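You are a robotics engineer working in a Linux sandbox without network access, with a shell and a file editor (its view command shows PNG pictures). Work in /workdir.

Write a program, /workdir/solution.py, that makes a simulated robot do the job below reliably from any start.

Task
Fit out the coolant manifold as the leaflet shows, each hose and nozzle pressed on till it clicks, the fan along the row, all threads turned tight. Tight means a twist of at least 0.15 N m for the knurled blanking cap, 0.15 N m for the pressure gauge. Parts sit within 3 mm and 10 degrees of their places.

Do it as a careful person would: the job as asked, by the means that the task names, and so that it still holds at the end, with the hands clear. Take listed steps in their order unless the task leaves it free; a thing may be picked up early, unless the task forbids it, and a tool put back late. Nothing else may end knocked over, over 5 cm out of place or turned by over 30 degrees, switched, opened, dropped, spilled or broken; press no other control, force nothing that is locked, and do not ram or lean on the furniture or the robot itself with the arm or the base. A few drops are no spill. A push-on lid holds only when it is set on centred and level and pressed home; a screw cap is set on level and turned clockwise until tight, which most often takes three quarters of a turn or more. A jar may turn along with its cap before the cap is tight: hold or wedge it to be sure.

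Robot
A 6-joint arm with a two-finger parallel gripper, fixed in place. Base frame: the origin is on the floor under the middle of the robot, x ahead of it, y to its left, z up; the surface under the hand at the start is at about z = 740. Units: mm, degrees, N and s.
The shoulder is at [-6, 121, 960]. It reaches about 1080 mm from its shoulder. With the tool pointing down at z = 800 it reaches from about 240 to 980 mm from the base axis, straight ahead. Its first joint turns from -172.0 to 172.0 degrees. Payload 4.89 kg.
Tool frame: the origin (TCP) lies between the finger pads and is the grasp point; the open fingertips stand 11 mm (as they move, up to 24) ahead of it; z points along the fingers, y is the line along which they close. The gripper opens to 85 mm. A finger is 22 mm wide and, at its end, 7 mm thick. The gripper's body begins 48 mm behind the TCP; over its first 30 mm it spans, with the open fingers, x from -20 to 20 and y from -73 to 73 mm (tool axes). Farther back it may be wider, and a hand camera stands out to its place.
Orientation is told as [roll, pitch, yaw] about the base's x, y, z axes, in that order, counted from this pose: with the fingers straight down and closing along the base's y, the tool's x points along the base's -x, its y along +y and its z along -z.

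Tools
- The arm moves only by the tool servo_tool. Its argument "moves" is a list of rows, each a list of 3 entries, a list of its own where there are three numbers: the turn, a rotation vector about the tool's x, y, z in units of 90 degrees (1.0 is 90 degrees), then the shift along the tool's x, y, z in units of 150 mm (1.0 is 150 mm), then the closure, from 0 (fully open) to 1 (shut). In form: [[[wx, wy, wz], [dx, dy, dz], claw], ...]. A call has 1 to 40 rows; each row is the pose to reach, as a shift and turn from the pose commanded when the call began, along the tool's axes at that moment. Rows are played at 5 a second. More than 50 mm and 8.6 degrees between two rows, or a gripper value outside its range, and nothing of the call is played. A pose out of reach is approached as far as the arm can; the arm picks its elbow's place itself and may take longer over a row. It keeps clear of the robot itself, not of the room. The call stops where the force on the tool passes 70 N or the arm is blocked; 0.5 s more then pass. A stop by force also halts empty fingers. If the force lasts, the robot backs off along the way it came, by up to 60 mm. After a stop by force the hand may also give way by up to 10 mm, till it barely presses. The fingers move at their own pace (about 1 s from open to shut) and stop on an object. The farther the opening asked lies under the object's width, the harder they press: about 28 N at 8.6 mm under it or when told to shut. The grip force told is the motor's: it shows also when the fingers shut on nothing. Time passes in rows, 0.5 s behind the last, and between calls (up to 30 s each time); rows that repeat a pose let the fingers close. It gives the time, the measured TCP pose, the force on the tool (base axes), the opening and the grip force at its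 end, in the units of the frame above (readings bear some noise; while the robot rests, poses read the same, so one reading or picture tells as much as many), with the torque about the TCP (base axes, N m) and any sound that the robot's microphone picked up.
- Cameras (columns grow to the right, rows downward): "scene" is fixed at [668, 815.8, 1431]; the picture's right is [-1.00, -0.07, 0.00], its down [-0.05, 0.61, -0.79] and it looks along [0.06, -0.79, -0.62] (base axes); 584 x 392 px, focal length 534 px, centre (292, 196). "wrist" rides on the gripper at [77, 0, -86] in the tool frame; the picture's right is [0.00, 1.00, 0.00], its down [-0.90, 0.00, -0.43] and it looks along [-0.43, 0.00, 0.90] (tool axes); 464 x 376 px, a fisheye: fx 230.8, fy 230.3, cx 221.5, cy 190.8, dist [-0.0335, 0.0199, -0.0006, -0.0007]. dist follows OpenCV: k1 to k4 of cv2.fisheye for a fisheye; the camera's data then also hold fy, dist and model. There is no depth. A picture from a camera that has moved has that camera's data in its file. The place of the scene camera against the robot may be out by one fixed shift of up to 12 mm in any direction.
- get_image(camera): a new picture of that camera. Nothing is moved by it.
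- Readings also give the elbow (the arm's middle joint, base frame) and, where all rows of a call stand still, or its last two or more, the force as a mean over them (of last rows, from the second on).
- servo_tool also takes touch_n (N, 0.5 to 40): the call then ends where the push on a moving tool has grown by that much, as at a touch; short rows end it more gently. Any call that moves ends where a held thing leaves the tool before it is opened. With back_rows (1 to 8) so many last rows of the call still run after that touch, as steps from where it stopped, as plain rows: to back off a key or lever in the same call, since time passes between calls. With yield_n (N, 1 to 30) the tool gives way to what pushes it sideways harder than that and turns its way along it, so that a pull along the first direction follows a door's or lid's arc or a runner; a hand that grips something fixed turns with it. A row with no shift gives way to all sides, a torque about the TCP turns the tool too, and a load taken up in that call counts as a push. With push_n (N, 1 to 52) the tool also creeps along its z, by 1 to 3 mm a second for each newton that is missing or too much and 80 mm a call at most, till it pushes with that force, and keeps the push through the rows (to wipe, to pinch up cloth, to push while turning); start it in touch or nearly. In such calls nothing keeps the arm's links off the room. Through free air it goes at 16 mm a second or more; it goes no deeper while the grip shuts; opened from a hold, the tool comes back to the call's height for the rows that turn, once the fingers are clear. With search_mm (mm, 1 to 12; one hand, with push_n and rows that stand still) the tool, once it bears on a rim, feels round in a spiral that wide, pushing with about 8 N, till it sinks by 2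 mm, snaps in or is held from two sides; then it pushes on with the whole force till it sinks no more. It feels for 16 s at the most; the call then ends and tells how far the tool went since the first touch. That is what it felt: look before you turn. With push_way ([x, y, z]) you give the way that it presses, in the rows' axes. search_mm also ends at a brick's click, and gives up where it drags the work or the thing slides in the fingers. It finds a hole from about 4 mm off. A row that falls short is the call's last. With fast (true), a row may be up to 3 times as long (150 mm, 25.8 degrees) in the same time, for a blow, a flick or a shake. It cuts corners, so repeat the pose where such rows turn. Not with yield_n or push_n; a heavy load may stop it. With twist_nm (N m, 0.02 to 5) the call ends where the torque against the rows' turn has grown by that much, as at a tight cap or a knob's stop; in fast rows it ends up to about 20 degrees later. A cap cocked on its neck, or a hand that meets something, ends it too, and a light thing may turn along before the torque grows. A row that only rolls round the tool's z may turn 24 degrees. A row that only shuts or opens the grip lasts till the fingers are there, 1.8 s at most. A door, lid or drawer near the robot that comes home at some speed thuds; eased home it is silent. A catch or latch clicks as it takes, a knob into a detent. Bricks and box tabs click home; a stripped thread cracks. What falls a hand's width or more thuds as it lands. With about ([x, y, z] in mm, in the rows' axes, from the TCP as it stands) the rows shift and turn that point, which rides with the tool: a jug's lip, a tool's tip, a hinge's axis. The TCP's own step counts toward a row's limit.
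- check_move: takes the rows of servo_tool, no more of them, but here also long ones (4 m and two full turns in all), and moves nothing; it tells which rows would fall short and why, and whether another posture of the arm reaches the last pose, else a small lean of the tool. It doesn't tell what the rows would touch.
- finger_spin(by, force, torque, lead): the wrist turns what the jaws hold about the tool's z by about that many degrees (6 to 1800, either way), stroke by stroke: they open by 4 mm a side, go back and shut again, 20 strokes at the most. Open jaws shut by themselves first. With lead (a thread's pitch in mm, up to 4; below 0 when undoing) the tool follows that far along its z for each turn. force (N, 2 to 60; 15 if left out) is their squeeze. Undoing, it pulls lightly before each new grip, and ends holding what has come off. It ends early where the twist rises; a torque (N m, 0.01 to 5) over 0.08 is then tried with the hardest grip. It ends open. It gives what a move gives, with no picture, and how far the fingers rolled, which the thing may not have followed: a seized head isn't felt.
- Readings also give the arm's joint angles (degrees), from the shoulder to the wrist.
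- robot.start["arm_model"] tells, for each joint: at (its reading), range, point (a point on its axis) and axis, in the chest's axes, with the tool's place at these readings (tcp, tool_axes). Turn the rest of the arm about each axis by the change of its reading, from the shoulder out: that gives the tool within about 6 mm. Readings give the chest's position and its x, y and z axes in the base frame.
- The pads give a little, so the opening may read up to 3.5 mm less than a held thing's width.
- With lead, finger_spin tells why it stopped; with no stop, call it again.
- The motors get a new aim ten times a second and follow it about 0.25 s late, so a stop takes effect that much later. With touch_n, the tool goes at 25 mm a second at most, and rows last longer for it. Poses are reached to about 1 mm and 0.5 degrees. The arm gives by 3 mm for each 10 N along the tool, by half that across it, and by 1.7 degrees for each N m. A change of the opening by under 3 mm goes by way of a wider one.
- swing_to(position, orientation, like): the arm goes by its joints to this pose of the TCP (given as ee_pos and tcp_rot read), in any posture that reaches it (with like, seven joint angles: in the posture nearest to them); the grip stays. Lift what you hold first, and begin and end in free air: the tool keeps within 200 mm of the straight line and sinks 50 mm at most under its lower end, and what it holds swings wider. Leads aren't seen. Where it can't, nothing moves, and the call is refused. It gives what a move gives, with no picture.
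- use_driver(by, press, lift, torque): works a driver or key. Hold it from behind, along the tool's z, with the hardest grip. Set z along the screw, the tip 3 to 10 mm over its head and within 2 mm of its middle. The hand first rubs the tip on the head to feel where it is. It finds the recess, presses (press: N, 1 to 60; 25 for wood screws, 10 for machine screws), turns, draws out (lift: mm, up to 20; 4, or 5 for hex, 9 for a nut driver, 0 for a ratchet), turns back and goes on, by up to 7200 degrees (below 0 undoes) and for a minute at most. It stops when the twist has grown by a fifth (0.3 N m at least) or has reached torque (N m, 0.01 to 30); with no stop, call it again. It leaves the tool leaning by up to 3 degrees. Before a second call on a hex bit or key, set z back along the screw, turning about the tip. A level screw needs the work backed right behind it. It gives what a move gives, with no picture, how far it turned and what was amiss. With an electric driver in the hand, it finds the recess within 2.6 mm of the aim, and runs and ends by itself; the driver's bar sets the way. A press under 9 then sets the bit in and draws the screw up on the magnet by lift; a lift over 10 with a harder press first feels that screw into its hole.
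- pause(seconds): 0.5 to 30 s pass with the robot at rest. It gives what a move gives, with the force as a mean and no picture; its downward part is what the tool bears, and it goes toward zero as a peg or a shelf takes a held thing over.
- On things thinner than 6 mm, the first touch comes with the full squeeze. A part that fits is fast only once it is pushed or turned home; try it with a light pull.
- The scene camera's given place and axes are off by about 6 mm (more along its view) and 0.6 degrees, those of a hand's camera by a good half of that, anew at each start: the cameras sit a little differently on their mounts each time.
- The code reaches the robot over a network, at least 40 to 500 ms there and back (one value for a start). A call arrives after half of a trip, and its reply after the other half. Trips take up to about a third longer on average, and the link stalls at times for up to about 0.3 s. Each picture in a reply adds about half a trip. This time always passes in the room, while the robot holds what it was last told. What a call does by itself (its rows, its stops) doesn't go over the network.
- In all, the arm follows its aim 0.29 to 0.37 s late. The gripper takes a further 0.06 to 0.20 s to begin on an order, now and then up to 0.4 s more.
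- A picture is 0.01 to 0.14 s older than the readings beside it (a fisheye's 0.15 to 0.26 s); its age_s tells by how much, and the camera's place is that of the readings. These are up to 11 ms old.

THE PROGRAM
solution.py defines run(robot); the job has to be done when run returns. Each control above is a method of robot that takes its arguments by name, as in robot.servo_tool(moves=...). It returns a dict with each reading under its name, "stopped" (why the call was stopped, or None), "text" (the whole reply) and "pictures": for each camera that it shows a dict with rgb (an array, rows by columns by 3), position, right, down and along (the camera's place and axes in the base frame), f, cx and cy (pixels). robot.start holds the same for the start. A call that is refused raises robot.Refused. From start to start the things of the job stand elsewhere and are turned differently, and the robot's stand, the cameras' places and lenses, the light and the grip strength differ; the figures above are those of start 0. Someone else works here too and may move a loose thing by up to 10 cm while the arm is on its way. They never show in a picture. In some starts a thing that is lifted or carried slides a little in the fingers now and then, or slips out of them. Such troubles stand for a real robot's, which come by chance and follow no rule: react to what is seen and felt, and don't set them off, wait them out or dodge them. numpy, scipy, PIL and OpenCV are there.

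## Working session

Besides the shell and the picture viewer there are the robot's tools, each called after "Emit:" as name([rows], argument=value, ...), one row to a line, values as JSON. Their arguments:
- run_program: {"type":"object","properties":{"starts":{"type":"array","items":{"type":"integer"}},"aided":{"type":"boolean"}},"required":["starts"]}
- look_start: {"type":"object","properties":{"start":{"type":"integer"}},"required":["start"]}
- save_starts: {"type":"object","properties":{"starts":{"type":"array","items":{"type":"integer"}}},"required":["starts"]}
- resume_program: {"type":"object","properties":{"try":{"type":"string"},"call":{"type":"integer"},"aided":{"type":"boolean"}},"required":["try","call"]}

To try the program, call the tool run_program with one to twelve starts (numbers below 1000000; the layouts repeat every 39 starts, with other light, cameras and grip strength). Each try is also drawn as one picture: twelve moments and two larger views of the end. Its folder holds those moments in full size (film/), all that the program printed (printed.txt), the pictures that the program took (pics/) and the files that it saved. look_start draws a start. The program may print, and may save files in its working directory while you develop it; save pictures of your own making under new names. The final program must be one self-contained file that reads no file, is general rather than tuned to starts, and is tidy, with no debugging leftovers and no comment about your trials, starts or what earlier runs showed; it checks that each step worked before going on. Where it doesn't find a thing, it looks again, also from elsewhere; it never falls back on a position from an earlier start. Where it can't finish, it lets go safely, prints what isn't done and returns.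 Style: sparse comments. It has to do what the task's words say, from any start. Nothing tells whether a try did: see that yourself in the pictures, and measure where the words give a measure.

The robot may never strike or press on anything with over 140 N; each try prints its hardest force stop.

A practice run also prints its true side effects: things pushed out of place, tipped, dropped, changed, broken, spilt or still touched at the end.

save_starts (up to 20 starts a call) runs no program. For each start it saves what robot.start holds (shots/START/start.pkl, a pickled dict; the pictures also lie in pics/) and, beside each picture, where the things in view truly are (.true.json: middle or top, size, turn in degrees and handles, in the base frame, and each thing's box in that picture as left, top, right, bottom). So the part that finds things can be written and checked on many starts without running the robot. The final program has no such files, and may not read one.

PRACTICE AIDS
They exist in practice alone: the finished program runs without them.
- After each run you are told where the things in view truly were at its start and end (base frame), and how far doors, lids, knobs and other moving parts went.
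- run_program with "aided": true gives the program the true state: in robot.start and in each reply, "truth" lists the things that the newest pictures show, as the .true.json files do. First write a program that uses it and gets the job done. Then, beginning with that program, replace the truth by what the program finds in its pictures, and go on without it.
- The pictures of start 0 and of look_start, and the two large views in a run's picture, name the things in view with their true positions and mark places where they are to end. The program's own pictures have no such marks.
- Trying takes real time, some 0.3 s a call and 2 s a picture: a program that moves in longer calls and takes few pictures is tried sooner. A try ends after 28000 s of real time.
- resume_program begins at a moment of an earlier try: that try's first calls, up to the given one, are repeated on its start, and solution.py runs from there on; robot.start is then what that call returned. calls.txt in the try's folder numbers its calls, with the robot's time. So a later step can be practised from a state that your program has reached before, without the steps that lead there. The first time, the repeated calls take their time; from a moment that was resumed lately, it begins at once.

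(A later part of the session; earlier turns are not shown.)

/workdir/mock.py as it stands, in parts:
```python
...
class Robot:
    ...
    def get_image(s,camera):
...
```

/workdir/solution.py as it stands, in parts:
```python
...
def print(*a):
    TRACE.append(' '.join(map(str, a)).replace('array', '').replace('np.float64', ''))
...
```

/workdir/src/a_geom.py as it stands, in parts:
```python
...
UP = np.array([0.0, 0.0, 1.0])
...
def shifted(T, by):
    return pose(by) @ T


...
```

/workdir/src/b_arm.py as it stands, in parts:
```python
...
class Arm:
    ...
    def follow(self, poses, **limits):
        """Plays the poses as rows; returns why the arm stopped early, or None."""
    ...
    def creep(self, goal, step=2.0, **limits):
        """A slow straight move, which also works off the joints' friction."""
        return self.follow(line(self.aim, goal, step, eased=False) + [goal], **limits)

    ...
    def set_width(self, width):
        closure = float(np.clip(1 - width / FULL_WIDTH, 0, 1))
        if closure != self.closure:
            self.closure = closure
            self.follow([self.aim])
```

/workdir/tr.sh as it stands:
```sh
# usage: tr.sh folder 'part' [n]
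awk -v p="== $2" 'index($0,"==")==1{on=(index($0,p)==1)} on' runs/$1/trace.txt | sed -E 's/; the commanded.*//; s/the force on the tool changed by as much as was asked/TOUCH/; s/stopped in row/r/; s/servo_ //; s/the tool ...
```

```bash
cd /workdir && for r in 016_start21 016_start29 016_start3 016_start36; do echo "#### $r"; for p in five-link three-link four-link two-link fan wide bell fine; do echo "-- $p"; sh tr.sh $r $p | grep -E 'touch_n: 3|push_n|touch_n: 5|inspect '$p | head -6| cut -c1-170; done; done
```

```text
#### 016_start21
-- five-link
 .282 t960 16 touch_n: 3 869.9, 36.2, 830.4 0.0, -0.1, 89.6 F0.3, -0.1, 0.6 Tz0.01 w22.6 g25.5 r 14: TOUCH
 .283 t962 5 push_n: 20, search_mm: 4 870.1, 37.0, 829.2 0.3, 0.1, 89.8 F-1.69, 2.04, 10.09 Tz0.02 w22.6 g25.8 : 0.1, 0.5, -0.8 | heard: snap | r 5: sank
 .284 t964 11 touch_n: 5 870.1, 37.0, 829.2 0.3, 0.1, 89.8 F-0.2, -0.8, -1.4 Tz-0.02 w22.6 g26.2 r 4: TOUCH
 inspect five-link hose fit 0.96 rate 0.98 0.97 aside 0.4 turn -0. -0. 1. seat err -0.3, -0.1, 0. , 0
-- three-link
 .306 t1017 16 touch_n: 3 870.3, 91.5, 813.7 0.2, 0.2, 58.2 F2.0, -1.1, -2.5 Tz0.01 w22.4 g25.8 heard: snap | r 15: TOUCH
 .307 t1019 11 touch_n: 5 870.2, 91.5, 813.7 0.1, 0.2, 58.2 F0.8, 0.3, 0.0 Tz-0.03 w22.4 g25.2 r 3: TOUCH
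 inspect three-link hose fit 0.93 rate 0.6 0.38 aside 0.4 turn 0. -0. 3. seat err -0.3, -0.1, 0. , 0
-- four-link
 .329 t1078 16 touch_n: 3 869.8, -70.4, 813.7 -0.1, 0.3, 120.0 F2.1, 0.0, -1.6 Tz0.03 w22.6 g25.2 heard: snap | r 14: TOUCH
 .330 t1079 11 touch_n: 5 869.8, -70.4, 813.7 -0.1, 0.2, 120.0 F0.5, 0.6, -0.5 Tz-0.03 w22.6 g26.1 r 3: TOUCH
 inspect four-link hose fit 0.87 rate 0.82 0.38 aside 0.1 turn 0. -0. 2. seat err -0.3, -0.1, 0. , 0
-- two-link
 .352 t1132 16 touch_n: 3 869.8, -17.3, 805.3 0.1, -0.2, 84.0 F-0.1, -0.5, 0.6 Tz-0.01 w22.6 g25.9 r 15: TOUCH
 .353 t1135 5 push_n: 20, search_mm: 4 870.3, -16.8, 804.1 0.2, -0.1, 83.9 F-0.88, 0.4, 10.3 Tz-0.02 w22.6 g25.7 : 0.4, 0.2, -0.8 | heard: snap | r 5: sank
 .354 t1136 11 touch_n: 5 870.3, -16.8, 804.1 0.2, -0.1, 83.8 F-0.8, -0.2, -0.9 Tz-0.06 w22.6 g26.4 r 5: TOUCH
 inspect two-link hose fit 0.90 rate 0.81 0.8 aside 0.5 turn -0. -1. 5. seat err -0.3, -0.1, 0. , 0
-- fan
 .376 t1188 16 touch_n: 3 870.0, 37.8, 888.8 0.0, -0.1, 90.0 F0.5, 0.7, -0.9 Tz-0.01 w22.1 g25.8 r 10: TOUCH
 .377 t1192 5 push_n: 20, search_mm: 4 869.8, 38.0, 881.2 -0.3, 0.0, 90.0 F-0.25, 0.92, 7.93 Tz0.01 w22.1 g25.9 : -0.1, 0.1, -6.0 | heard: snap | r 5: sank
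 .378 t1193 11 touch_n: 5 869.8, 38.0, 881.2 -0.3, 0.0, 90.0 F-0.9, 0.1, -0.8 Tz0.05 w22.1 g25.9 r 4: TOUCH
 inspect fan nozzle fit 0.96 rate 0.98 0.96 aside 0.2 turn 0. 0. 0. seat err -0.3, -0.1, 0. , 0
-- wide
 .400 t1247 16 touch_n: 3 869.9, 91.3, 858.3 0.2, 0.2, 78.6 F1.3, 0.7, -0.5 Tz0.0 w23.6 g26.5 r 8: TOUCH
 .401 t1250 5 push_n: 20, search_mm: 4 870.2, 91.3, 848.8 -0.2, 0.1, 78.7 F0.89, -0.35, 7.83 Tz-0.04 w23.6 g25.6 : 0.0, 0.0, -6.7 | heard: snap | r 5: sank
 .402 t1252 11 touch_n: 5 870.2, 91.3, 848.9 -0.1, 0.1, 78.7 F-0.2, 0.2, 0.0 Tz0.0 w23.6 g25.4 r 4: TOUCH
 inspect wide nozzle fit 0.88 rate 0.98 0.41 aside 0.3 turn 0. 2. -4. seat err -0.3, -0.1, -0.5, 0
-- bell
 .424 t1307 16 touch_n: 3 869.9, -70.2, 886.1 -0.2, -0.2, 77.1 F0.9, -0.1, -0.5 Tz0.04 w31.3 g25.7 r 9: TOUCH
 .425 t1318 5 push_n: 20, search_mm: 4 869.7, -70.3, 878.0 -0.1, 0.1, 76.3 F1.55, 0.37, 7.34 Tz0.01 w30.9 g25.5 : -0.3, 0.0, -6.0 | heard: snap | r 5: sank
 .426 t1319 11 touch_n: 5 869.7, -70.3, 878.0 -0.1, 0.1, 76.3 F-0.3, 0.4, -0.4 Tz0.01 w30.9 g25.6 r 4: TOUCH
 inspect bell nozzle fit 0.99 rate 0.99 0.84 aside 0.3 turn 1. -1. -1. seat err -0.3, -0.1, -0.5, 1
-- fine
 .447 t1371 16 touch_n: 3 870.2, -17.6, 841.9 0.1, -0.4, 89.1 F0.1, 2.4, 0.4 Tz0.01 w23.7 g25.6 r 8: TOUCH
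 .448 t1375 5 push_n: 20, search_mm: 4 870.2, -17.0, 831.5 0.2, 0.5, 89.0 F-1.09, 2.0, 8.31 Tz-0.06 w23.5 g25.9 : -0.1, 0.5, -7.2 | heard: snap | r 5: sank
 .449 t1377 11 touch_n: 5 870.1, -17.0, 831.6 0.2, 0.4, 89.0 F-0.2, 0.3, -1.2 Tz-0.03 w23.5 g26.2 r 4: TOUCH
 inspect fine nozzle fit 0.98 rate 0.89 0.74 aside 0.3 turn 0. -0. 0. seat err -0.3, -0.1, 0. , 1
 inspect fine nozzle fit 0.98 rate 0.89 0.74 aside 0.3 turn 0. -0. 0. seat err -0.3, -0.1, 0. , 1
#### 016_start29
-- five-link
 .165 t690 16 touch_n: 3 870.2, -12.7, 830.2 0.2, 0.3, 79.6 F0.7, -1.4, -1.1 Tz-0.02 w22.2 g19.8 heard: snap | r 14: TOUCH
 .166 t691 11 touch_n: 5 870.2, -12.7, 830.2 0.2, 0.3, 79.6 F-0.6, -0.4, -0.4 Tz-0.02 w22.2 g19.8 r 3: TOUCH
 inspect five-link hose fit 0.96 rate 0.99 0.97 aside 0.5 turn -0. -0. -3. seat err -0.2, -0. , 0. , 0
-- three-link
 .190 t742 16 touch_n: 3 869.3, 40.1, 814.6 0.0, -0.7, 72.9 F0.6, 0.7, 0.9 Tz0.01 w22.3 g20.3 r 14: TOUCH
 .191 t744 5 push_n: 20, search_mm: 4 869.9, 40.1, 813.1 0.2, -0.7, 73.1 F-0.27, 0.64, 10.48 Tz0.02 w22.3 g19.7 : 0.5, 0.2, -0.8 | heard: snap | r 5: sank
 .192 t746 11 touch_n: 5 869.9, 40.1, 813.1 0.2, -0.7, 73.1 F-0.5, 0.0, -0.8 Tz-0.01 w22.3 g19.7 r 4: TOUCH
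 inspect three-link hose fit 0.94 rate 0.68 0.38 aside 0.4 turn -0. 0. 7. seat err -0.2, -0. , 0. , 0
-- four-link
 .214 t797 16 touch_n: 3 870.0, -120.5, 815.7 0.1, -0.2, 113.8 F0.4, -1.5, 1.6 Tz-0.01 w21.5 g20.3 r 15: TOUCH
 .215 t798 5 push_n: 20, search_mm: 4 870.0, -121.3, 814.5 0.2, 0.1, 113.7 F-0.79, -2.5, 5.79 Tz0.02 w21.5 g19.8 : 0.0, -0.5, -0.8 | heard: snap | r 5: sank
 .216 t800 11 touch_n: 5 870.0, -121.3, 814.5 0.2, 0.0, 113.7 F-1.0, 0.5, -1.5 Tz0.0 w21.5 g19.9 r 4: TOUCH
 inspect four-link hose fit 0.84 rate 0.79 0.39 aside 0.4 turn -0. 0. 6. seat err -0.3, -0. , 0. , 0
-- two-link
 .238 t850 16 touch_n: 3 870.2, -66.6, 805.1 -0.5, -0.1, 64.2 F0.4, 0.2, -0.2 Tz0.01 w23.8 g19.7 r 14: TOUCH
 .239 t854 5 push_n: 20, search_mm: 4 870.2, -66.3, 790.3 -0.2, 0.0, 65.4 F-0.64, 0.49, 12.23 Tz-0.04 w23.2 g19.6 : 0.2, 0.4, -14.3 | heard: snap | r 5: sank
 .240 t856 11 touch_n: 5 870.2, -66.3, 790.3 -0.2, 0.0, 65.4 F-1.2, 0.2, -0.1 Tz-0.05 w23.2 g19.3 r 4: TOUCH
 inspect two-link hose fit 0.88 rate 0.77 0.74 aside 0.5 turn 0. -0. -2. seat err -0.2, -0. , 0. , 0
-- fan
 .277 t948 16 touch_n: 3 869.9, -12.8, 888.1 -0.2, -0.1, 90.3 F0.4, -0.1, -0.9 Tz0.03 w22.4 g19.4 r 10: TOUCH
 .278 t954 5 push_n: 20, search_mm: 4 869.6, -12.8, 884.2 -1.1, 0.0, 89.9 F-0.45, 0.58, 7.29 Tz-0.02 w22.4 g19.9 : -0.5, 0.0, -1.9 | r 5: sank
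 .279 t962 5 push_n: 22, search_mm: 4 869.5, -12.7, 877.3 -1.3, 0.1, 89.9 F-1.19, 0.02, 9.36 Tz-0.03 w22.4 g19.7 : -0.1, 0.1, -6.9 | heard: snap | r 5: sank
 .280 t963 11 touch_n: 5 869.6, -12.7, 877.3 -1.3, 0.1, 89.9 F-0.7, 0.1, -0.8 Tz0.0 w22.4 g19.8 r 4: TOUCH
 inspect fan nozzle fit 0.96 rate 0.98 0.97 aside 0.4 turn -0. 1. -0. seat err -0.2, -0. , 0. , 0
-- wide
 .302 t1014 16 touch_n: 3 869.7, 41.7, 856.4 0.2, -0.1, 114.7 F0.2, -1.5, 0.6 Tz0.02 w23.1 g19.6 r 9: TOUCH
 .303 t1022 5 push_n: 20, search_mm: 4 869.0, 41.4, 847.4 -2.1, 0.4, 114.8 F0.68, -0.51, 7.64 Tz0.01 w22.4 g19.5 : -0.9, -0.2, -6.9 | heard: snap | r 5: sank
 .304 t1023 11 touch_n: 5 869.0, 41.4, 847.5 -2.1, 0.4, 114.8 F-2.4, 0.6, 0.0 Tz-0.04 w22.4 g20.2 r 4: TOUCH
 inspect wide nozzle fit 0.93 rate 0.97 0.38 aside 0.4 turn 1. 4. 2. seat err -0.2, -0. , -0.5, 3
-- bell
 .326 t1070 16 touch_n: 3 869.9, -121.4, 885.4 0.0, 0.0, 60.1 F0.9, 0.3, -1.1 Tz0.02 w31.2 g20.5 r 10: TOUCH
 .327 t1084 5 push_n: 20, search_mm: 4 871.1, -121.7, 876.8 2.1, -1.1, 59.7 F-1.21, 0.71, 7.87 Tz0.02 w30.8 g19.4 : 1.1, -0.1, -6.9 | heard: snap | r 5: sank
 .328 t1086 11 touch_n: 5 871.3, -121.7, 877.0 2.3, -1.0, 59.7 F-0.3, 0.4, -0.2 Tz0.0 w30.8 g20.3 r 4: TOUCH
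 inspect bell nozzle fit 0.98 rate 0.98 0.86 aside 0.5 turn 1. 1. -0. seat err -1.3, -0. , -0.5, 2
-- fine
 .349 t1134 16 touch_n: 3 870.0, -65.9, 839.6 -0.2, 0.2, 87.2 F0.5, 1.0, -1.0 Tz-0.01 w23.3 g19.5 r 9: TOUCH
 .350 t1140 5 push_n: 20, search_mm: 4 869.5, -65.6, 835.8 -1.3, 0.3, 87.1 F-1.31, 0.23, 7.19 Tz-0.01 w22.8 g19.9 : -0.5, 0.2, -2.2 | r 5: sank
 .351 t1147 5 push_n: 22, search_mm: 4 869.6, -64.9, 827.8 -1.2, 0.8, 86.4 F-2.09, -0.19, 8.8 Tz0.01 w22.6 g19.7 : 0.1, 0.4, -8.1 | heard: snap | r 5: sank
 .352 t1148 11 touch_n: 5 869.9, -64.9, 829.8 -1.4, 0.9, 86.4 F-2.7, -0.2, -0.6 Tz-0.01 w22.6 g19.9 r 3: TOUCH
 inspect fine nozzle fit 0.95 rate 0.85 0.72 aside 0.3 turn -1. -0. -4. seat err -0.2, -0. , -2. , 1
 inspect fine nozzle fit 0.95 rate 0.85 0.72 aside 0.3 turn -1. -0. -4. seat err -0.2, -0. , -2. , 1
#### 016_start3
-- five-link
 .150 t648 16 touch_n: 3 869.9, 136.9, 831.1 -0.2, 0.0, 97.5 F0.3, -0.4, 1.4 Tz0.01 w22.2 g42.7 r 15: TOUCH
 .151 t651 5 push_n: 20, search_mm: 4 870.2, 136.7, 829.8 0.0, 0.0, 97.6 F-1.52, 0.13, 9.73 Tz0.02 w22.2 g42.9 : 0.1, -0.3, -0.8 | heard: snap | r 5: sank
 .152 t652 11 touch_n: 5 870.2, 136.7, 829.8 0.1, 0.0, 97.6 F-2.0, -1.2, -0.3 Tz-0.02 w22.2 g42.9 r 4: TOUCH
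 inspect five-link hose fit 0.93 rate 0.97 0.91 aside 0.4 turn 0. -0. -2. seat err -0.2, -0. , 0. , 0
-- three-link
 .173 t705 16 touch_n: 3 869.0, 187.8, 816.4 -0.1, 0.0, 66.5 F0.5, 0.3, 0.3 Tz0.0 w22.1 g42.9 r 14: TOUCH
 .174 t708 5 push_n: 20, search_mm: 4 868.7, 188.1, 815.4 0.0, 0.1, 66.6 F-1.74, 0.51, 9.61 Tz-0.01 w22.1 g42.7 : -0.3, 0.2, -0.8 | heard: snap | r 5: sank
 .175 t710 11 touch_n: 5 868.7, 188.1, 815.4 0.0, 0.1, 66.6 F-0.2, 0.2, -1.4 Tz0.0 w22.1 g42.3 r 4: TOUCH
 inspect three-link hose fit 0.97 rate 0.51 0.37 aside 0.5 turn -0. 0. 7. seat err -0.1, -0. , 0. , 0
-- four-link
 .197 t770 16 touch_n: 3 870.4, 29.0, 816.1 -0.1, 0.3, 121.5 F0.5, 0.3, 1.1 Tz0.01 w21.8 g43.0 r 13: TOUCH
 .198 t773 5 push_n: 20, search_mm: 4 869.7, 29.2, 814.9 -0.1, 0.3, 121.5 F-2.05, 0.39, 9.68 Tz0.03 w21.8 g43.0 : -0.5, 0.2, -0.8 | heard: snap | r 5: sank
 .199 t774 11 touch_n: 5 869.7, 29.2, 814.9 0.0, 0.3, 121.5 F-0.9, -0.6, -1.0 Tz-0.05 w21.8 g42.9 r 4: TOUCH
 inspect four-link hose fit 0.87 rate 0.91 0.4 aside 0.2 turn -0. 0. 1. seat err -0.2, -0. , 0. , 0
-- two-link
 .229 t855 16 touch_n: 3 870.4, 83.8, 803.3 -0.2, 0.0, 62.6 F0.9, 1.1, -1.3 Tz0.0 w23.5 g43.0 heard: snap | r 15: TOUCH
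 .230 t857 11 touch_n: 5 870.4, 83.8, 803.3 -0.2, 0.0, 62.6 F-0.8, 0.8, -0.1 Tz0.0 w23.5 g42.6 r 4: TOUCH
 inspect two-link hose fit 0.94 rate 0.73 0.73 aside 0.2 turn 0. -1. -3. seat err -0.2, -0. , 0. , 0
-- fan
 .274 t971 16 touch_n: 3 869.9, 137.7, 888.7 -0.1, -0.1, 89.7 F-0.5, 0.6, -0.4 Tz0.01 w22.4 g42.8 r 10: TOUCH
 .275 t978 5 push_n: 20, search_mm: 4 869.5, 137.6, 885.0 -1.1, -0.2, 89.8 F-1.2, 0.29, 7.28 Tz0.0 w22.4 g43.1 : -0.5, 0.0, -2.1 | r 5: sank
 .276 t986 5 push_n: 22, search_mm: 4 868.9, 137.5, 881.4 -2.6, -0.2, 89.8 F-1.22, -0.42, 8.56 Tz-0.02 w22.4 g42.8 : -0.6, 0.0, -3.6 | heard: snap | r 5: sank
 .277 t987 11 touch_n: 5 868.9, 137.4, 881.5 -2.6, -0.2, 89.8 F-1.0, 1.5, -0.7 Tz0.01 w22.4 g42.5 r 5: TOUCH
 inspect fan nozzle fit 0.97 rate 0.97 0.96 aside 0.4 turn -0. 3. -0. seat err 0.8, -0. , 0. , 2
-- wide
 .298 t1043 16 touch_n: 3 869.6, 191.4, 856.0 -0.7, -0.3, 90.1 F1.2, 0.7, 1.0 Tz0.0 w22.8 g43.0 r 9: TOUCH
 .299 t1052 5 push_n: 20, search_mm: 4 870.1, 191.8, 847.7 0.1, 1.1, 89.7 F0.02, 0.78, 7.63 Tz-0.04 w22.8 g42.6 : 0.5, 0.6, -6.0 | heard: snap | r 5: sank
 .300 t1054 11 touch_n: 5 870.0, 191.9, 847.8 0.1, 1.1, 89.7 F-0.8, 0.0, -2.1 Tz0.0 w22.8 g42.9 r 4: TOUCH
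 inspect wide nozzle fit 0.94 rate 0.96 0.4 aside 0.3 turn -2. 1. -6. seat err -0.1, -0. , -0.5, 0
-- bell
 .321 t1108 16 touch_n: 3 870.3, 29.8, 885.1 0.0, -0.1, 69.1 F-0.1, 0.4, -1.4 Tz0.0 w31.3 g43.1 r 11: TOUCH
 .322 t1116 5 push_n: 20, search_mm: 4 868.6, 30.4, 878.4 -2.9, -0.4, 69.0 F-0.35, 0.3, 7.7 Tz-0.01 w31.3 g42.5 : -1.8, 0.7, -5.4 | heard: snap | r 5: sank
 .323 t1118 11 touch_n: 5 868.6, 30.4, 878.5 -2.9, -0.5, 69.0 F-1.7, -0.3, -1.7 Tz0.07 w31.3 g42.7 r 4: TOUCH
 inspect bell nozzle fit 0.98 rate 0.99 0.83 aside 0.7 turn -3. -1. -1. seat err 0.8, -0. , -0.5, 3
-- fine
 .345 t1175 16 touch_n: 3 869.6, 83.8, 841.2 -0.3, -0.2, 91.5 F0.2, -0.1, -1.0 Tz0.02 w22.9 g43.0 r 9: TOUCH
 .346 t1183 5 push_n: 20, search_mm: 4 869.2, 84.0, 833.1 -2.4, 0.3, 91.1 F0.05, -0.24, 7.49 Tz0.02 w22.9 g43.1 : -0.8, 0.1, -5.8 | heard: snap | r 5: sank
 .347 t1185 11 touch_n: 5 869.2, 84.0, 833.2 -2.4, 0.2, 91.1 F-1.7, -0.7, -1.4 Tz0.04 w22.9 g43.1 r 4: TOUCH
 inspect fine nozzle fit 0.93 rate 0.74 0.61 aside 0.4 turn -2. 0. 5. seat err 0.8, -0. , 0. , 2
 inspect fine nozzle fit 0.93 rate 0.74 0.61 aside 0.4 turn -2. 0. 5. seat err 0.8, -0. , 0. , 2
#### 016_start36
-- five-link
 .189 t721 16 touch_n: 3 920.0, -62.6, 831.0 -0.2, -0.2, 80.6 F0.1, -0.4, 0.1 Tz0.03 w21.8 g43.0 r 14: TOUCH
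 .190 t723 5 push_n: 20, search_mm: 4 920.1, -62.2, 829.6 -0.2, -0.2, 80.5 F-1.27, 0.84, 9.68 Tz-0.02 w21.8 g42.6 : 0.1, 0.4, -0.8 | heard: snap | r 5: sank
 .191 t724 11 touch_n: 5 920.1, -62.2, 829.6 -0.1, -0.2, 80.5 F-0.1, 0.4, -1.5 Tz-0.01 w21.8 g43.1 r 4: TOUCH
 inspect five-link hose fit 0.93 rate 0.98 0.94 aside 0.3 turn 0. -0. -6. seat err -0.3, -0.1, 0. , 0
-- three-link
 .213 t776 16 touch_n: 3 919.9, -9.3, 815.0 -0.2, -0.2, 69.2 F-0.5, 1.2, 1.1 Tz-0.02 w22.0 g43.1 r 14: TOUCH
 .214 t778 5 push_n: 20, search_mm: 4 920.3, -9.0, 813.5 0.1, -0.2, 69.1 F-1.29, 1.64, 10.21 Tz-0.05 w22.0 g42.5 : -0.1, 0.5, -0.8 | heard: snap | r 5: sank
 .215 t780 11 touch_n: 5 920.3, -9.0, 813.5 0.1, -0.1, 69.0 F-0.3, -0.2, -0.4 Tz-0.07 w22.0 g42.7 r 4: TOUCH
 inspect three-link hose fit 0.91 rate 0.63 0.39 aside 0.5 turn 0. -0. 3. seat err -0.3, -0.1, 0. , 0
-- four-link
 .263 t902 16 touch_n: 3 919.8, -170.6, 814.8 0.0, 0.5, 69.9 F0.8, -0.5, 1.5 Tz0.02 w22.1 g42.9 r 14: TOUCH
 .264 t904 5 push_n: 20, search_mm: 4 920.0, -171.3, 813.4 0.0, 0.4, 70.0 F-1.04, -0.18, 10.06 Tz0.0 w22.1 g43.3 : 0.1, -0.5, -0.8 | heard: snap | r 5: sank
 .265 t906 11 touch_n: 5 920.0, -171.3, 813.4 0.0, 0.4, 70.0 F-0.7, 0.2, -0.8 Tz0.02 w22.1 g42.5 r 4: TOUCH
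 inspect four-link hose fit 0.85 rate 0.82 0.39 aside 0.3 turn -0. -0. 3. seat err -0.2, -0.1, 0. , 0
-- two-link
 .286 t956 16 touch_n: 3 920.5, -116.4, 804.0 0.4, 0.0, 78.7 F-1.1, 1.5, 0.1 Tz0.03 w23.6 g43.0 r 14: TOUCH
 .287 t958 5 push_n: 20, search_mm: 4 920.3, -115.7, 802.7 0.2, 0.0, 78.9 F-2.26, 2.11, 10.34 Tz-0.01 w23.6 g42.4 : -0.4, 0.6, -0.9 | heard: snap | r 5: sank
 .288 t960 11 touch_n: 5 920.3, -115.7, 802.7 0.2, 0.0, 78.9 F-1.1, 0.2, -0.9 Tz0.0 w23.6 g43.1 r 4: TOUCH
 inspect two-link hose fit 0.91 rate 0.77 0.75 aside 0.3 turn -0. 0. 1. seat err -0.2, -0.1, 0. , 0
-- fan
 .309 t1007 16 touch_n: 3 919.7, -63.6, 888.6 -0.4, 0.0, 89.7 F1.1, 1.4, -1.0 Tz-0.02 w22.4 g42.6 r 10: TOUCH
 .310 t1016 5 push_n: 20, search_mm: 4 920.2, -63.2, 881.0 0.5, 0.6, 90.1 F0.56, 0.99, 7.92 Tz0.03 w22.4 g43.6 : 0.6, 0.3, -5.7 | heard: snap | r 5: sank
 .311 t1018 11 touch_n: 5 920.2, -63.1, 881.1 0.6, 0.6, 90.1 F0.1, 0.1, -1.4 Tz-0.01 w22.4 g42.6 r 4: TOUCH
 inspect fan nozzle fit 0.95 rate 0.98 0.97 aside 0.2 turn 1. 0. -0. seat err -0.3, -0.1, 0. , 1
-- wide
 .332 t1067 16 touch_n: 3 920.2, -8.0, 857.1 0.1, 0.1, 87.5 F-0.2, 0.6, 0.6 Tz0.0 w23.2 g42.8 r 10: TOUCH
 .333 t1074 5 push_n: 20, search_mm: 4 919.3, -7.8, 849.5 -2.0, 0.4, 87.3 F-0.18, -0.1, 7.48 Tz-0.01 w23.2 g42.8 : -0.9, 0.2, -5.7 | heard: snap | r 5: sank
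 .334 t1075 11 touch_n: 5 919.3, -7.8, 849.6 -2.1, 0.4, 87.3 F-0.7, 0.4, -0.7 Tz0.0 w23.2 g43.1 r 4: TOUCH
 inspect wide nozzle fit 0.87 rate 0.98 0.41 aside 0.5 turn -2. 1. 0. seat err -0.3, -0.1, -0.5, 2
-- bell
 .356 t1125 16 touch_n: 3 919.9, -170.8, 884.9 -0.2, -0.7, 68.7 F0.5, 0.7, -0.8 Tz0.03 w31.8 g42.6 r 10: TOUCH
 .357 t1138 5 push_n: 20, search_mm: 4 919.4, -174.1, 878.4 -0.4, -0.8, 67.9 F-1.05, 1.15, 7.86 Tz0.01 w31.2 g42.6 : -0.7, -3.1, -5.0 | heard: snap | r 5: sank
 .358 t1139 11 touch_n: 5 919.5, -173.9, 878.5 -0.4, -0.8, 67.9 F-1.8, 0.3, -2.1 Tz0.0 w31.2 g43.3 r 4: TOUCH
 inspect bell nozzle fit 0.98 rate 0.99 0.9 aside 0.9 turn 7. -3. -2. seat err -0.2, 1.9, -1.5, 8
-- fine
 .379 t1188 16 touch_n: 3 919.9, -116.6, 839.8 0.4, -0.4, 92.3 F-0.1, -0.4, -0.6 Tz0.04 w23.6 g42.9 r 10: TOUCH
 .380 t1196 5 push_n: 20, search_mm: 4 919.8, -116.3, 836.3 -0.7, -0.2, 92.3 F-0.8, -0.38, 7.43 Tz0.03 w23.6 g43.0 : -0.5, 0.1, -1.8 | r 5: sank
 .381 t1203 5 push_n: 22, search_mm: 4 919.5, -116.5, 832.0 -1.5, -0.2, 92.3 F-1.06, 0.38, 8.65 Tz-0.02 w23.6 g42.3 : -0.3, 0.0, -4.0 | heard: snap | r 5: sank
 .382 t1204 11 touch_n: 5 919.7, -116.5, 832.1 -1.3, -0.2, 92.3 F-1.1, -0.4, -1.4 Tz0.0 w23.6 g42.9 r 5: TOUCH
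 inspect fine nozzle fit 0.94 rate 0.8 0.6 aside 0.4 turn -1. -0. 4. seat err -0.2, -0.1, 0. , 1
 inspect fine nozzle fit 0.94 rate 0.8 0.6 aside 0.4 turn -1. -0. 4. seat err -0.2, -0.1, 0. , 1
```

```bash
cd /workdir && grep -n -E 'inspect.*seat err.*, -(1\.5|2\.|2\.5|3\.|1\. )' runs/01[3-6]*/trace.txt | cut -c1-170; ls runs/016_start29; cat runs/016_start29/printed.txt | head; sed -n '350,356p' runs/016_start29/calls.txt | cut -c1-250
```

```text
runs/013_start7/trace.txt:226:   inspect fan nozzle fit 0.96 rate [2.94945e+03 9.80000e-01 9.50000e-01] off [-0.1  0.3  1.2] lean 3.1 seat err (([-0.2, -0.8, -1. ]), 3)
runs/015_start21/trace.txt:583:   inspect fine nozzle fit 0.99 rate [0.93 0.83] aside 2.3 turn [ 6.  3. -1.] seat err (([-2.3,  1.9, -2. ]), 7)
runs/015_start21/trace.txt:598:   inspect fine nozzle fit 0.97 rate [0.91 0.79] aside 0.2 turn [ 1. -0.  1.] seat err (([-0.3, -0.1, -2. ]), 0)
runs/015_start21/trace.txt:604:   inspect fine nozzle fit 0.97 rate [0.91 0.79] aside 0.2 turn [ 1. -0.  1.] seat err (([-0.3, -0.1, -2. ]), 0)
runs/015_start21/trace.txt:708:   inspect fine nozzle fit 0.97 rate [0.91 0.79] aside 0.2 turn [ 1. -0.  1.] seat err (([-0.3, -0.1, -2. ]), 0)
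runs/015_start21/trace.txt:816:   inspect fine nozzle fit 0.97 rate [0.91 0.79] aside 0.2 turn [ 1. -0.  1.] seat err (([-0.3, -0.1, -2. ]), 0)
runs/016_start29/trace.txt:355:   inspect fine nozzle fit 0.95 rate [0.85 0.72] aside 0.3 turn [-1. -0. -4.] seat err (([-0.2, -0. , -2. ]), 1)
runs/016_start29/trace.txt:362:   inspect fine nozzle fit 0.95 rate [0.85 0.72] aside 0.3 turn [-1. -0. -4.] seat err (([-0.2, -0. , -2. ]), 1)
runs/016_start36/trace.txt:362:   inspect bell nozzle fit 0.98 rate [0.99 0.9 ] aside 0.9 turn [ 7. -3. -2.] seat err (([-0.2,  1.9, -1.5]), 8)
runs/016_start36/trace.txt:391:   inspect bell nozzle fit 0.98 rate [0.99 0.91] aside 0.8 turn [ 7. -3. -2.] seat err (([-0.2,  1.9, -1.5]), 8)
calls.txt
film
film.png
log.pkl
pics
printed.txt
solution.py
trace.txt
restage two-link hose tilt 90 slant 35 to 0 / restage wide nozzle tilt 0 slant 15 to 0 / restage four-link hose tilt 0 slant 0 to 0 / no longer in its place: wide nozzle / no longer in its place: wide nozzle / The manifold is fitted out.
real 793 cpu 68 pics 112
350 1140.3 s servo_tool
351 1146.8 s servo_tool
352 1147.9 s servo_tool
353 1149.2 s servo_tool
354 1151.2 s servo_tool
355 1152.9 s servo_tool
356 1157.0 s servo_tool
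```

```bash
cd /workdir && sed -n '560,600p' runs/015_start21/trace.txt | sed -E 's/; the commanded.*//; s/the force on the tool changed by as much as was asked/TOUCH/' | cut -c1-230; sed -n '343,356p' runs/016_start29/trace.txt | cut -c1-420
```

```text
  .572 t1864 servo_ 5 {'touch_n': 8} [869.8, -22.9, 833.2] [-1.5, -0.4, 92.1] F[-1.3, 0.5, 0.0] Tz-0.01 w22.6 g25.3 stopped in row 3: TOUCH
the arm stopped: stopped in row 3: TOUCH
  .573 t1865 servo_ 40 {'touch_n': 3} [869.8, -22.9, 833.2] [-1.6, -0.3, 92.1] F[-0.3, 0.4, 0.3] Tz0.01 w22.6 g25.5 stopped in row 2: TOUCH
  .574 t1867 servo_ 1  [869.8, -22.9, 833.3] [-1.6, -0.3, 92.1] F[-0.13, -0.07, -0.23] Tz-0.01 w34.8 g0.1 
  .575 t1869 servo_ 6  [867.2, -24.6, 900.8] [-1.6, -0.3, 92.1] F[0.5, 0.4, 0.3] Tz-0.03 w34.8 g0.0 
  .576 t1871 servo_ 1  [867.4, -23.6, 900.7] [-1.6, -0.3, 92.1] F[0.02, -0.06, 0.23] Tz0.02 w85.4 g0.1 
  .577 t1873 servo_ 6  [890.3, -64.1, 925.1] [0.1, -0.2, 109.0] F[-0.01, -0.17, 0.32] Tz0.01 w85.4 g0.0 
  .579 t1877 servo_ 13  [841.4, -57.8, 925.4] [0.0, 0.1, 48.8] F[0.2, -0.06, -0.15] Tz-0.01 w85.4 g0.0 
  .581 t1880 servo_ 12  [821.6, -21.7, 925.2] [-0.1, 0.0, -1.3] F[-0.02, 0.05, 0.03] Tz0.01 w85.4 g0.0 
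   found fine nozzle (1293, 0.94, 0.93, 0.97, 36) (([870., -22., 830.]), 14, (([ 0.2, -0.2,  0.3]), 14))
  .583 t1886 servo_ 13  [870.0, -41.2, 906.5] [9.9, -10.2, 44.1] F[-0.1, 0.21, 0.62] Tz0.0 w85.4 g0.0 
  .585 t1889 servo_ 1  [870.0, -41.2, 906.6] [9.9, -10.2, 44.0] F[0.05, -0.12, -0.07] Tz0.02 w34.8 g0.1 
  .586 t1894 servo_ 13 {'touch_n': 6} [869.9, -24.2, 835.1] [9.9, -10.2, 44.0] F[0.8, 0.5, 0.3] Tz0.01 w34.8 g0.0 
  .588 t1896 servo_ 1  [869.3, -23.7, 835.4] [10.0, -10.1, 44.1] F[-1.53, 1.32, 0.54] Tz0.05 w23.3 g26.2 
  .590 t1898 servo_ 14 {'touch_n': 3} [869.3, -23.5, 835.4] [9.7, -9.7, 44.0] F[-0.8, 0.7, -0.6] Tz-0.02 w23.3 g26.0 stopped in row 3: TOUCH
  .591 t1904 servo_ 5 {'push_n': 20, 'search_mm': 4} [870.0, -21.5, 830.8] [8.9, -10.3, 45.8] F[-2.39, -1.79, 9.75] Tz0.03 w23.3 g25.6 the tool went since the first touch: [0.5, 2.1, -4.6] | heard: snap | stopped in row 5: it sank
  .592 t1906 servo_ 11 {'touch_n': 5} [870.5, -21.6, 832.0] [9.1, -10.1, 45.7] F[-2.1, -0.3, 0.8] Tz0.0 w22.8 g25.1 stopped in row 7: TOUCH
  .593 t1908 servo_ 1  [870.7, -21.3, 831.5] [9.1, -10.1, 45.7] F[0.12, -0.15, 0.07] Tz0.0 w35.0 g0.1 
  .594 t1910 servo_ 6  [870.0, -36.9, 895.9] [9.1, -10.1, 45.7] F[-0.1, 0.4, -0.1] Tz0.0 w35.0 g0.2 
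  .595 t1912 servo_ 1  [870.0, -36.8, 895.8] [9.1, -10.1, 45.7] F[0.06, -0.3, 0.1] Tz-0.04 w85.1 g0.1 
  .596 t1917 servo_ 21  [826.7, 6.1, 955.0] [-0.1, 0.0, 119.7] F[0.18, -0.26, -0.19] Tz0.0 w85.1 g0.0 
  .598 t1924 servo_ 25  [826.4, 6.7, 955.0] [0.1, -15.0, 0.0] F[0.29, 0.01, -0.25] Tz-0.01 w85.1 g0.0 
  .600 t1930 servo_ 25  [826.0, 7.6, 954.7] [0.0, 0.1, -120.0] F[0.52, 0.09, -0.03] Tz-0.01 w85.1 g0.2 
   inspect fine nozzle fit 0.99 rate [0.93 0.83] aside 2.3 turn [ 6.  3. -1.] seat err (([-2.3,  1.9, -2. ]), 7)
the fine nozzle stands crooked
  .602 t1938 servo_ 25  [872.1, -23.2, 958.1] [5.9, 1.1, 35.6] F[-0.5, -0.1, 0.3] Tz0.01 w85.1 g0.2 
  .603 t1941 servo_ 14  [876.5, -25.2, 904.3] [6.5, -2.5, 68.5] F[0.46, 0.23, -0.2] Tz0.04 w85.1 g0.0 
  .605 t1944 servo_ 1  [876.4, -25.2, 904.3] [6.6, -2.5, 68.5] F[-0.1, -0.07, 0.21] Tz-0.02 w34.8 g0.1 
  .606 t1949 servo_ 13 {'touch_n': 6} [872.3, -19.1, 834.3] [6.6, -2.5, 68.5] F[0.9, -0.1, 0.6] Tz-0.01 w34.8 g0.0 
  .608 t1951 servo_ 1  [872.2, -19.0, 834.5] [6.6, -2.6, 68.5] F[-0.02, 0.38, 0.18] Tz0.04 w23.6 g25.7 
  .610 t1954 servo_ 9 {'touch_n': 20} [870.1, -17.2, 834.4] [0.1, -0.3, 69.3] F[-1.0, -0.2, 5.0] Tz-0.04 w23.6 g26.1 
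  .611 t1956 servo_ 11 {'touch_n': 5} [870.1, -17.2, 834.5] [0.2, -0.3, 69.3] F[-0.9, -0.5, 0.7] Tz0.01 w23.6 g25.9 stopped in row 6: TOUCH
  .612 t1958 servo_ 1  [870.1, -17.2, 834.5] [0.1, -0.3, 69.3] F[-0.04, -0.15, 0.06] Tz-0.01 w35.3 g0.2 
  .613 t1960 servo_ 6  [870.1, -17.2, 900.1] [0.1, -0.3, 69.3] F[-0.2, 0.8, 0.8] Tz-0.01 w35.3 g0.0 
  .614 t1961 servo_ 1  [870.1, -17.1, 900.8] [0.2, -0.3, 69.3] F[0.02, -0.1, -0.05] Tz0.0 w85.2 g0.1 
  .615 t1966 servo_ 20  [825.7, 7.9, 954.0] [0.1, 0.4, 120.1] F[0.02, -0.26, 0.12] Tz-0.01 w85.2 g0.1 
  .617 t1973 servo_ 25  [825.8, 8.4, 954.2] [-0.2, -14.9, 0.1] F[-0.14, -0.34, -0.1] Tz0.02 w85.2 g0.2 
  .619 t1979 servo_ 25  [826.2, 8.1, 954.4] [0.0, -0.2, -119.8] F[-0.24, 0.05, -0.48] Tz-0.03 w85.2 g0.1 
   inspect fine nozzle fit 0.97 rate [0.91 0.79] aside 0.2 turn [ 1. -0.  1.] seat err (([-0.3, -0.1, -2. ]), 0)
   inspect pressure gauge fit 1.00 rate [0.78 0.09] aside 1.0 turn [-0.  2.  2.] seat err (([-0.3, -0.1, -0.5]), 0)
   inspect left blanking cap fit 0.75 rate [0.51 0.07] aside 1.7 turn [-4.  5.  3.] seat err (([-0.3, -0.1, -0.5]), 0)
   extent fine nozzle 208.1 279.7 fit 0.93 err (([-0.3,  0. ,  0. ]), 0)
  .348 t1132 servo_ 7 {'touch_n': 6} [870.2, -65.0, 849.8] [-0.2, 0.2, 87.2] F[-0.3, 0.2, -0.4] Tz-0.02 w23.3 g20.3 
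  .349 t1134 servo_ 16 {'touch_n': 3} [870.0, -65.9, 839.6] [-0.2, 0.2, 87.2] F[0.5, 1.0, -1.0] Tz-0.01 w23.3 g19.5 stopped in row 9: the force on the tool changed by as much as was asked; the commanded pose now lies on the row's line, as far along as the tool got
  .350 t1140 servo_ 5 {'push_n': 20, 'search_mm': 4} [869.5, -65.6, 835.8] [-1.3, 0.3, 87.1] F[-1.31, 0.23, 7.19] Tz-0.01 w22.8 g19.9 the tool went since the first touch: [-0.5, 0.2, -2.2] | stopped in row 5: it sank and bears again, or is held from two sides; the commanded pose is now the measured one
  .351 t1147 servo_ 5 {'push_n': 22, 'search_mm': 4} [869.6, -64.9, 827.8] [-1.2, 0.8, 86.4] F[-2.09, -0.19, 8.8] Tz0.01 w22.6 g19.7 the tool went since the first touch: [0.1, 0.4, -8.1] | heard: snap | stopped in row 5: it sank and bears again, or is held from two sides; the commanded pose is now the 
  .352 t1148 servo_ 11 {'touch_n': 5} [869.9, -64.9, 829.8] [-1.4, 0.9, 86.4] F[-2.7, -0.2, -0.6] Tz-0.01 w22.6 g19.9 stopped in row 3: the force on the tool changed by as much as was asked; the commanded pose now lies on the row's line, as far along as the tool got
  .353 t1149 servo_ 1  [869.7, -65.2, 828.0] [-1.4, 0.9, 86.4] F[-0.47, -0.02, -0.21] Tz0.01 w35.6 g0.0 
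  .354 t1151 servo_ 6  [869.0, -63.2, 893.0] [-1.4, 0.9, 86.4] F[0.0, -0.1, -0.1] Tz0.01 w35.6 g0.0 
  .355 t1153 servo_ 1  [869.0, -63.2, 892.7] [-1.4, 0.9, 86.4] F[0.06, 0.03, -0.27] Tz-0.01 w85.4 g0.0 
  .356 t1157 servo_ 17  [827.7, -42.7, 955.1] [0.2, 0.0, 120.2] F[0.38, 0.04, -0.24] Tz0.01 w85.4 g0.1 
  .358 t1163 servo_ 25  [827.7, -43.3, 955.2] [0.1, -14.8, 0.3] F[0.04, -0.09, -0.05] Tz0.0 w85.4 g0.0 
  .360 t1169 servo_ 25  [827.6, -43.6, 954.2] [0.0, 0.0, -120.0] F[0.07, -0.18, 0.19] Tz-0.03 w85.4 g0.0 
   inspect fine nozzle fit 0.95 rate [0.85 0.72] aside 0.3 turn [-1. -0. -4.] seat err (([-0.2, -0. , -2. ]), 1)
   inspect pressure gauge fit 1.00 rate [0.74 0.08] aside 0.9 turn [0. 2. 3.] seat err (([-0.2, -0. , -0.5]), 0)
```

```bash
cd /workdir && mkdir -p bak/src2 && cp src/* bak/src2/ && cat > exp_tail.py <<'EOF'


def run(robot):
    arm = Arm(robot); arm.closure = 1.0
    def say(tag, look=False):
        r = arm.reply
        s = ''
        if look:
            o = robot.get_image(camera='wrist')
            s = [(t['name'][:4], t['centre'], t['tilt']) for t in o.get('truth', []) if t['name'] in ('fine nozzle', 'two-link hose')]
        print(tag, r['ee_pos'], r.get('mean force', r['force']), r['gripper_width'], arm.heard, s); arm.heard = ''
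    say('start', True)
    arm.creep(shifted(arm.aim, -8 * UP), 1.5)
    say('near', True)
    for i in range(18):
        T = shifted(arm.aim, -1 * UP)
        arm.follow([T, T, T]); snap = 'snap' in arm.heard
        say(f'd{i} aim {T[2,3]:.1f}', i % 3 == 0 or snap)
        if snap: break
    for i in range(16):
        T = shifted(arm.aim, 1 * UP)
        arm.follow([T, T, T])
        say(f'u{i} aim {T[2,3]:.1f}', i % 2 == 1)
EOF
cat src/a_geom.py src/b_arm.py exp_tail.py > solution.py; python -c "import solution"
```

```text
(no output)
```

Emit:
resume_program(try="016_start29", call=348, aided=true)

```text
start 29: the program ran to its end; ended at 1176 s after 47 calls; force stops 0; side effects: nb nozzle2 is still touched; picture: runs/017_start29/film.png
truly, at the start (base frame, mm): three-link hose middle [911.0, 260.0, 770.0], turned -117.0 degrees; wide nozzle middle [884.0, -410.0, 755.0], turned 104.0 degrees; five-link hose middle [766.0, 164.0, 798.0], turned -68.0 degrees; fan nozzle middle [957.0, -127.0, 760.0], turned 149.0 degrees; two-link hose middle [708.0, 86.0, 751.0], turned 10.0 degrees; fine nozzle middle [687.0, -181.0, 762.0], turned 165.0 degrees; four-link hose middle [768.0, 63.0, 778.0], turned 53.0 degrees; bell nozzle middle [755.0, -81.0, 756.0], turned -43.0 degrees; knurled blanking cap middle [738.0, -199.0, 747.0], turned 1.0 degrees; knurled blanking cap middle [694.0, -71.0, 747.0], turned -2.0 degrees; pressure gauge middle [947.0, 23.0, 754.0], turned -56.0 degrees
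truly, at the end (base frame, mm): three-link hose middle [870.0, 41.0, 804.0], turned -116.0 degrees; wide nozzle middle [870.0, 41.0, 838.0], turned -172.0 degrees; five-link hose middle [870.0, -13.0, 820.0], turned -60.0 degrees; fan nozzle middle [870.0, -13.0, 874.0], turned -90.0 degrees; two-link hose middle [870.0, -67.0, 796.0], turned -32.0 degrees; fine nozzle middle [869.0, -67.0, 840.0], turned -131.0 degrees; four-link hose middle [870.0, -121.0, 812.0], turned 129.0 degrees; bell nozzle middle [871.0, -121.0, 855.0], turned 15.0 degrees; knurled blanking cap middle [808.0, 35.0, 782.0], turned 67.0 degrees; knurled blanking cap middle [808.0, -115.0, 782.0], turned 26.0 degrees; pressure gauge middle [808.0, -40.0, 789.0], turned -35.0 degrees; hose holder middle [727.0, 181.0, 751.0], turned -68.0 degrees; leaflet middle [1240.0, -107.0, 873.0], turned -88.0 degrees
0.5, -65.8, 838.8] [-4.41, 1.32, 4.9] 23.1  
d5 aim 835.5 [870.3, -65.7, 838.4] [-1.08, 0.41, 6.13] 23.1  
d6 aim 834.5 [870.1, -65.9, 838.0] [-0.92, 0.49, 7.6] 23.1  [('two-', [870.0, -67.0, 796.0], 0), ('fine', [870.0, -68.0, 833.0], 3)]
d7 aim 833.5 [870.1, -65.9, 838.0] [-1.05, 0.57, 7.5] 23.1  
d8 aim 832.5 [870.1, -66.0, 837.5] [-2.2, 2.21, 9.17] 23.1  
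d9 aim 831.5 [870.1, -66.0, 837.0] [-2.07, 0.92, 10.62] 23.1  [('two-', [870.0, -67.0, 796.0], 0), ('fine', [870.0, -68.0, 832.0], 3)]
d10 aim 830.5 [870.0, -66.0, 836.9] [-2.11, 0.58, 11.49] 23.1  
d11 aim 829.5 [870.2, -66.2, 834.6] [-3.09, 1.79, 11.45] 22.9  
d12 aim 828.5 [870.0, -66.2, 832.9] [-4.43, 0.23, 9.89] 22.9  [('two-', [870.0, -67.0, 796.0], 0), ('fine', [870.0, -68.0, 829.0], 4)]
d13 aim 827.5 [870.0, -66.2, 832.9] [-4.34, 0.36, 9.86] 22.9 heard: snap [('two-', [870.0, -67.0, 796.0], 0), ('fine', [870.0, -68.0, 829.0], 4)]
u0 aim 828.5 [870.0, -66.2, 832.8] [-4.2, 0.14, 9.98] 22.9  
u1 aim 829.5 [869.9, -66.3, 832.8] [-1.28, 0.25, 6.46] 22.9  [('two-', [870.0, -67.0, 796.0], 0), ('fine', [870.0, -68.0, 829.0], 4)]
u2 aim 830.5 [869.9, -66.3, 832.8] [-0.75, 0.27, 4.29] 22.9  
u3 aim 831.5 [869.9, -66.2, 832.8] [-0.31, 0.36, 2.3] 22.9  [('two-', [870.0, -67.0, 796.0], 0), ('fine', [870.0, -68.0, 829.0], 4)]
u4 aim 832.5 [869.9, -66.2, 832.8] [0.13, 0.05, 0.63] 22.9  
u5 aim 833.5 [869.9, -66.2, 832.8] [0.1, -0.12, -1.37] 22.9  [('two-', [870.0, -67.0, 796.0], 0), ('fine', [870.0, -68.0, 829.0], 4)]
u6 aim 834.5 [869.9, -66.2, 832.8] [-0.13, 0.08, -4.87] 22.9  
u7 aim 835.5 [869.9, -66.2, 832.8] [-0.16, 0.01, -7.89] 22.9  [('two-', [870.0, -67.0, 796.0], 0), ('fine', [870.0, -68.0, 829.0], 4)]
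u8 aim 836.5 [869.9, -66.3, 833.4] [-0.62, -0.23, -10.02] 22.9  
u9 aim 837.5 [870.0, -66.2, 834.6] [-0.96, -0.27, -10.41] 22.9  [('two-', [870.0, -67.0, 796.0], 0), ('fine', [870.0, -68.0, 831.0], 4)]
u10 aim 838.5 [869.8, -66.2, 840.5] [-0.79, -1.02, -2.56] 22.9 heard: pop 
u11 aim 839.5 [869.8, -66.2, 840.2] [0.69, -0.6, 0.37] 22.9  [('two-', [870.0, -67.0, 796.0], 0), ('fine', [870.0, -68.0, 836.0], 3)]
u12 aim 840.5 [869.8, -66.1, 841.0] [0.25, -0.25, -0.15] 22.9  
u13 aim 841.5 [869.8, -66.1, 841.0] [-0.04, -0.14, -0.08] 22.9  [('two-', [870.0, -67.0, 796.0], 0), ('fine', [870.0, -68.0, 837.0], 3)]
u14 aim 842.5 [870.5, -65.1, 843.5] [-0.1, -0.19, 0.05] 22.9  
u15 aim 843.5 [869.7, -65.3, 844.2] [0.14, -0.27, -0.25] 22.9  [('two-', [870.0, -67.0, 796.0], 0), ('fine', [869.0, -67.0, 840.0], 3)]
```

```bash
cd /workdir && head -8 runs/017_start29/printed.txt | cut -c1-200; cat > exp_tail.py <<'EOF'


def run(robot):
    arm = Arm(robot); arm.closure = 1.0
    def say(tag, look=False):
        r = arm.reply
        s = ''
        if look:
            o = robot.get_image(camera='wrist')
            s = [(t['name'][:4], t['centre'], t['tilt']) for t in o.get('truth', []) if t['name'] in ('fine nozzle', 'two-link hose')]
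        print(tag, r['clock'], r['ee_pos'], r['tcp_rot'], r.get('mean force', r['force']), r['gripper_width'], arm.heard, (r['stopped'] or '')[:20], s); arm.heard = ''
    say('start', True)
    seat = shifted(arm.aim, -17.4 * UP)
    arm.creep(shifted(seat, -9 * UP), 1, touch_n=14)
    say('pushed', True)
    arm.creep(shifted(seat, (arm.pose - seat)[2, 3] * UP), 1)
    say('relaxed', True)
    arm.creep(shifted(arm.aim, 6 * UP), 0.4, touch_n=3)
    say('pulled', True)
    arm.set_width(35)
    say('open', True)
EOF
cat src/a_geom.py src/b_arm.py exp_tail.py > solution.py; python -c "import solution"
```

```text
start [870.3, -65.0, 849.5] [-0.5, 0.4, -0.3] 23.1  [('two-', [870.0, -67.0, 796.0], 0), ('fine', [870.0, -67.0, 845.0], 0)]
near [870.2, -66.0, 842.2] [0.9, 1.7, 1.2] 23.1  [('two-', [870.0, -67.0, 796.0], 0), ('fine', [870.0, -68.0, 838.0], 3)]
d0 aim 840.5 [870.1, -65.9, 841.3] [0.36, 1.03, 1.2] 23.1  [('two-', [870.0, -67.0, 796.0], 0), ('fine', [870.0, -68.0, 837.0], 3)]
d1 aim 839.5 [870.1, -65.8, 840.8] [0.37, 0.09, 1.96] 23.1  
d2 aim 838.5 [869.9, -65.8, 840.2] [-0.06, 0.14, 3.62] 23.1  
d3 aim 837.5 [869.9, -65.8, 839.9] [0.04, 0.2, 4.1] 23.1  [('two-', [870.0, -67.0, 796.0], 0), ('fine', [870.0, -68.0, 835.0], 3)]
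d4 aim 836.5 [870.5, -65.8, 838.8] [-4.41, 1.32, 4.9] 23.1  
d5 aim 835.5 [870.3, -65.7, 838.4] [-1.08, 0.41, 6.13] 23.1  
```

Emit:
resume_program(try="016_start29", call=348, aided=true)

```text
start 29: the program ran to its end; ended at 1143 s after 9 calls; force stops 0; side effects: none; picture: runs/018_start29/film.png
truly, at the start (base frame, mm): three-link hose middle [911.0, 260.0, 770.0], turned -117.0 degrees; wide nozzle middle [884.0, -410.0, 755.0], turned 104.0 degrees; five-link hose middle [766.0, 164.0, 798.0], turned -68.0 degrees; fan nozzle middle [957.0, -127.0, 760.0], turned 149.0 degrees; two-link hose middle [708.0, 86.0, 751.0], turned 10.0 degrees; fine nozzle middle [687.0, -181.0, 762.0], turned 165.0 degrees; four-link hose middle [768.0, 63.0, 778.0], turned 53.0 degrees; bell nozzle middle [755.0, -81.0, 756.0], turned -43.0 degrees; knurled blanking cap middle [738.0, -199.0, 747.0], turned 1.0 degrees; knurled blanking cap middle [694.0, -71.0, 747.0], turned -2.0 degrees; pressure gauge middle [947.0, 23.0, 754.0], turned -56.0 degrees
truly, at the end (base frame, mm): three-link hose middle [870.0, 41.0, 804.0], turned -116.0 degrees; wide nozzle middle [870.0, 41.0, 838.0], turned -172.0 degrees; five-link hose middle [870.0, -13.0, 820.0], turned -60.0 degrees; fan nozzle middle [870.0, -13.0, 874.0], turned -90.0 degrees; two-link hose middle [870.0, -67.0, 796.0], turned -32.0 degrees; fine nozzle middle [870.0, -67.0, 828.0], turned -135.0 degrees; four-link hose middle [870.0, -121.0, 812.0], turned 129.0 degrees; bell nozzle middle [871.0, -121.0, 855.0], turned 15.0 degrees; knurled blanking cap middle [808.0, 35.0, 782.0], turned 67.0 degrees; knurled blanking cap middle [808.0, -115.0, 782.0], turned 26.0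 degrees; pressure gauge middle [808.0, -40.0, 789.0], turned -35.0 degrees; hose holder middle [727.0, 181.0, 751.0], turned -68.0 degrees; leaflet middle [1240.0, -107.0, 873.0], turned -88.0 degrees
start 1131.7 [870.3, -65.0, 849.5] [-0.2, 0.2, 87.2] [-0.5, 0.4, -0.3] 23.1   [('two-', [870.0, -67.0, 796.0], 0), ('fine', [870.0, -67.0, 845.0], 0)]
pushed 1138.1 [870.2, -65.4, 831.9] [-0.4, 0.2, 87.1] [0.4, 0.4, 0.9] 23.1 heard: snap stopped in row 28: t [('two-', [870.0, -67.0, 796.0], 0), ('fine', [870.0, -67.0, 828.0], 0)]
relaxed 1139.4 [870.3, -65.4, 831.9] [-0.3, 0.3, 87.1] [-2.6, -1.0, 0.4] 23.1   [('two-', [870.0, -67.0, 796.0], 0), ('fine', [870.0, -67.0, 828.0], 0)]
pulled 1141.6 [870.2, -65.4, 831.9] [-0.4, 0.3, 87.2] [-1.2, -0.7, -0.5] 23.1  stopped in row 7: th [('two-', [870.0, -67.0, 796.0], 0), ('fine', [870.0, -67.0, 828.0], 0)]
open 1143.0 [870.5, -64.4, 832.1] [-0.4, 0.3, 87.1] [-0.02, -0.27, -0.06] 35.0   [('two-', [870.0, -67.0, 796.0], 0), ('fine', [870.0, -67.0, 828.0], 0)]
```

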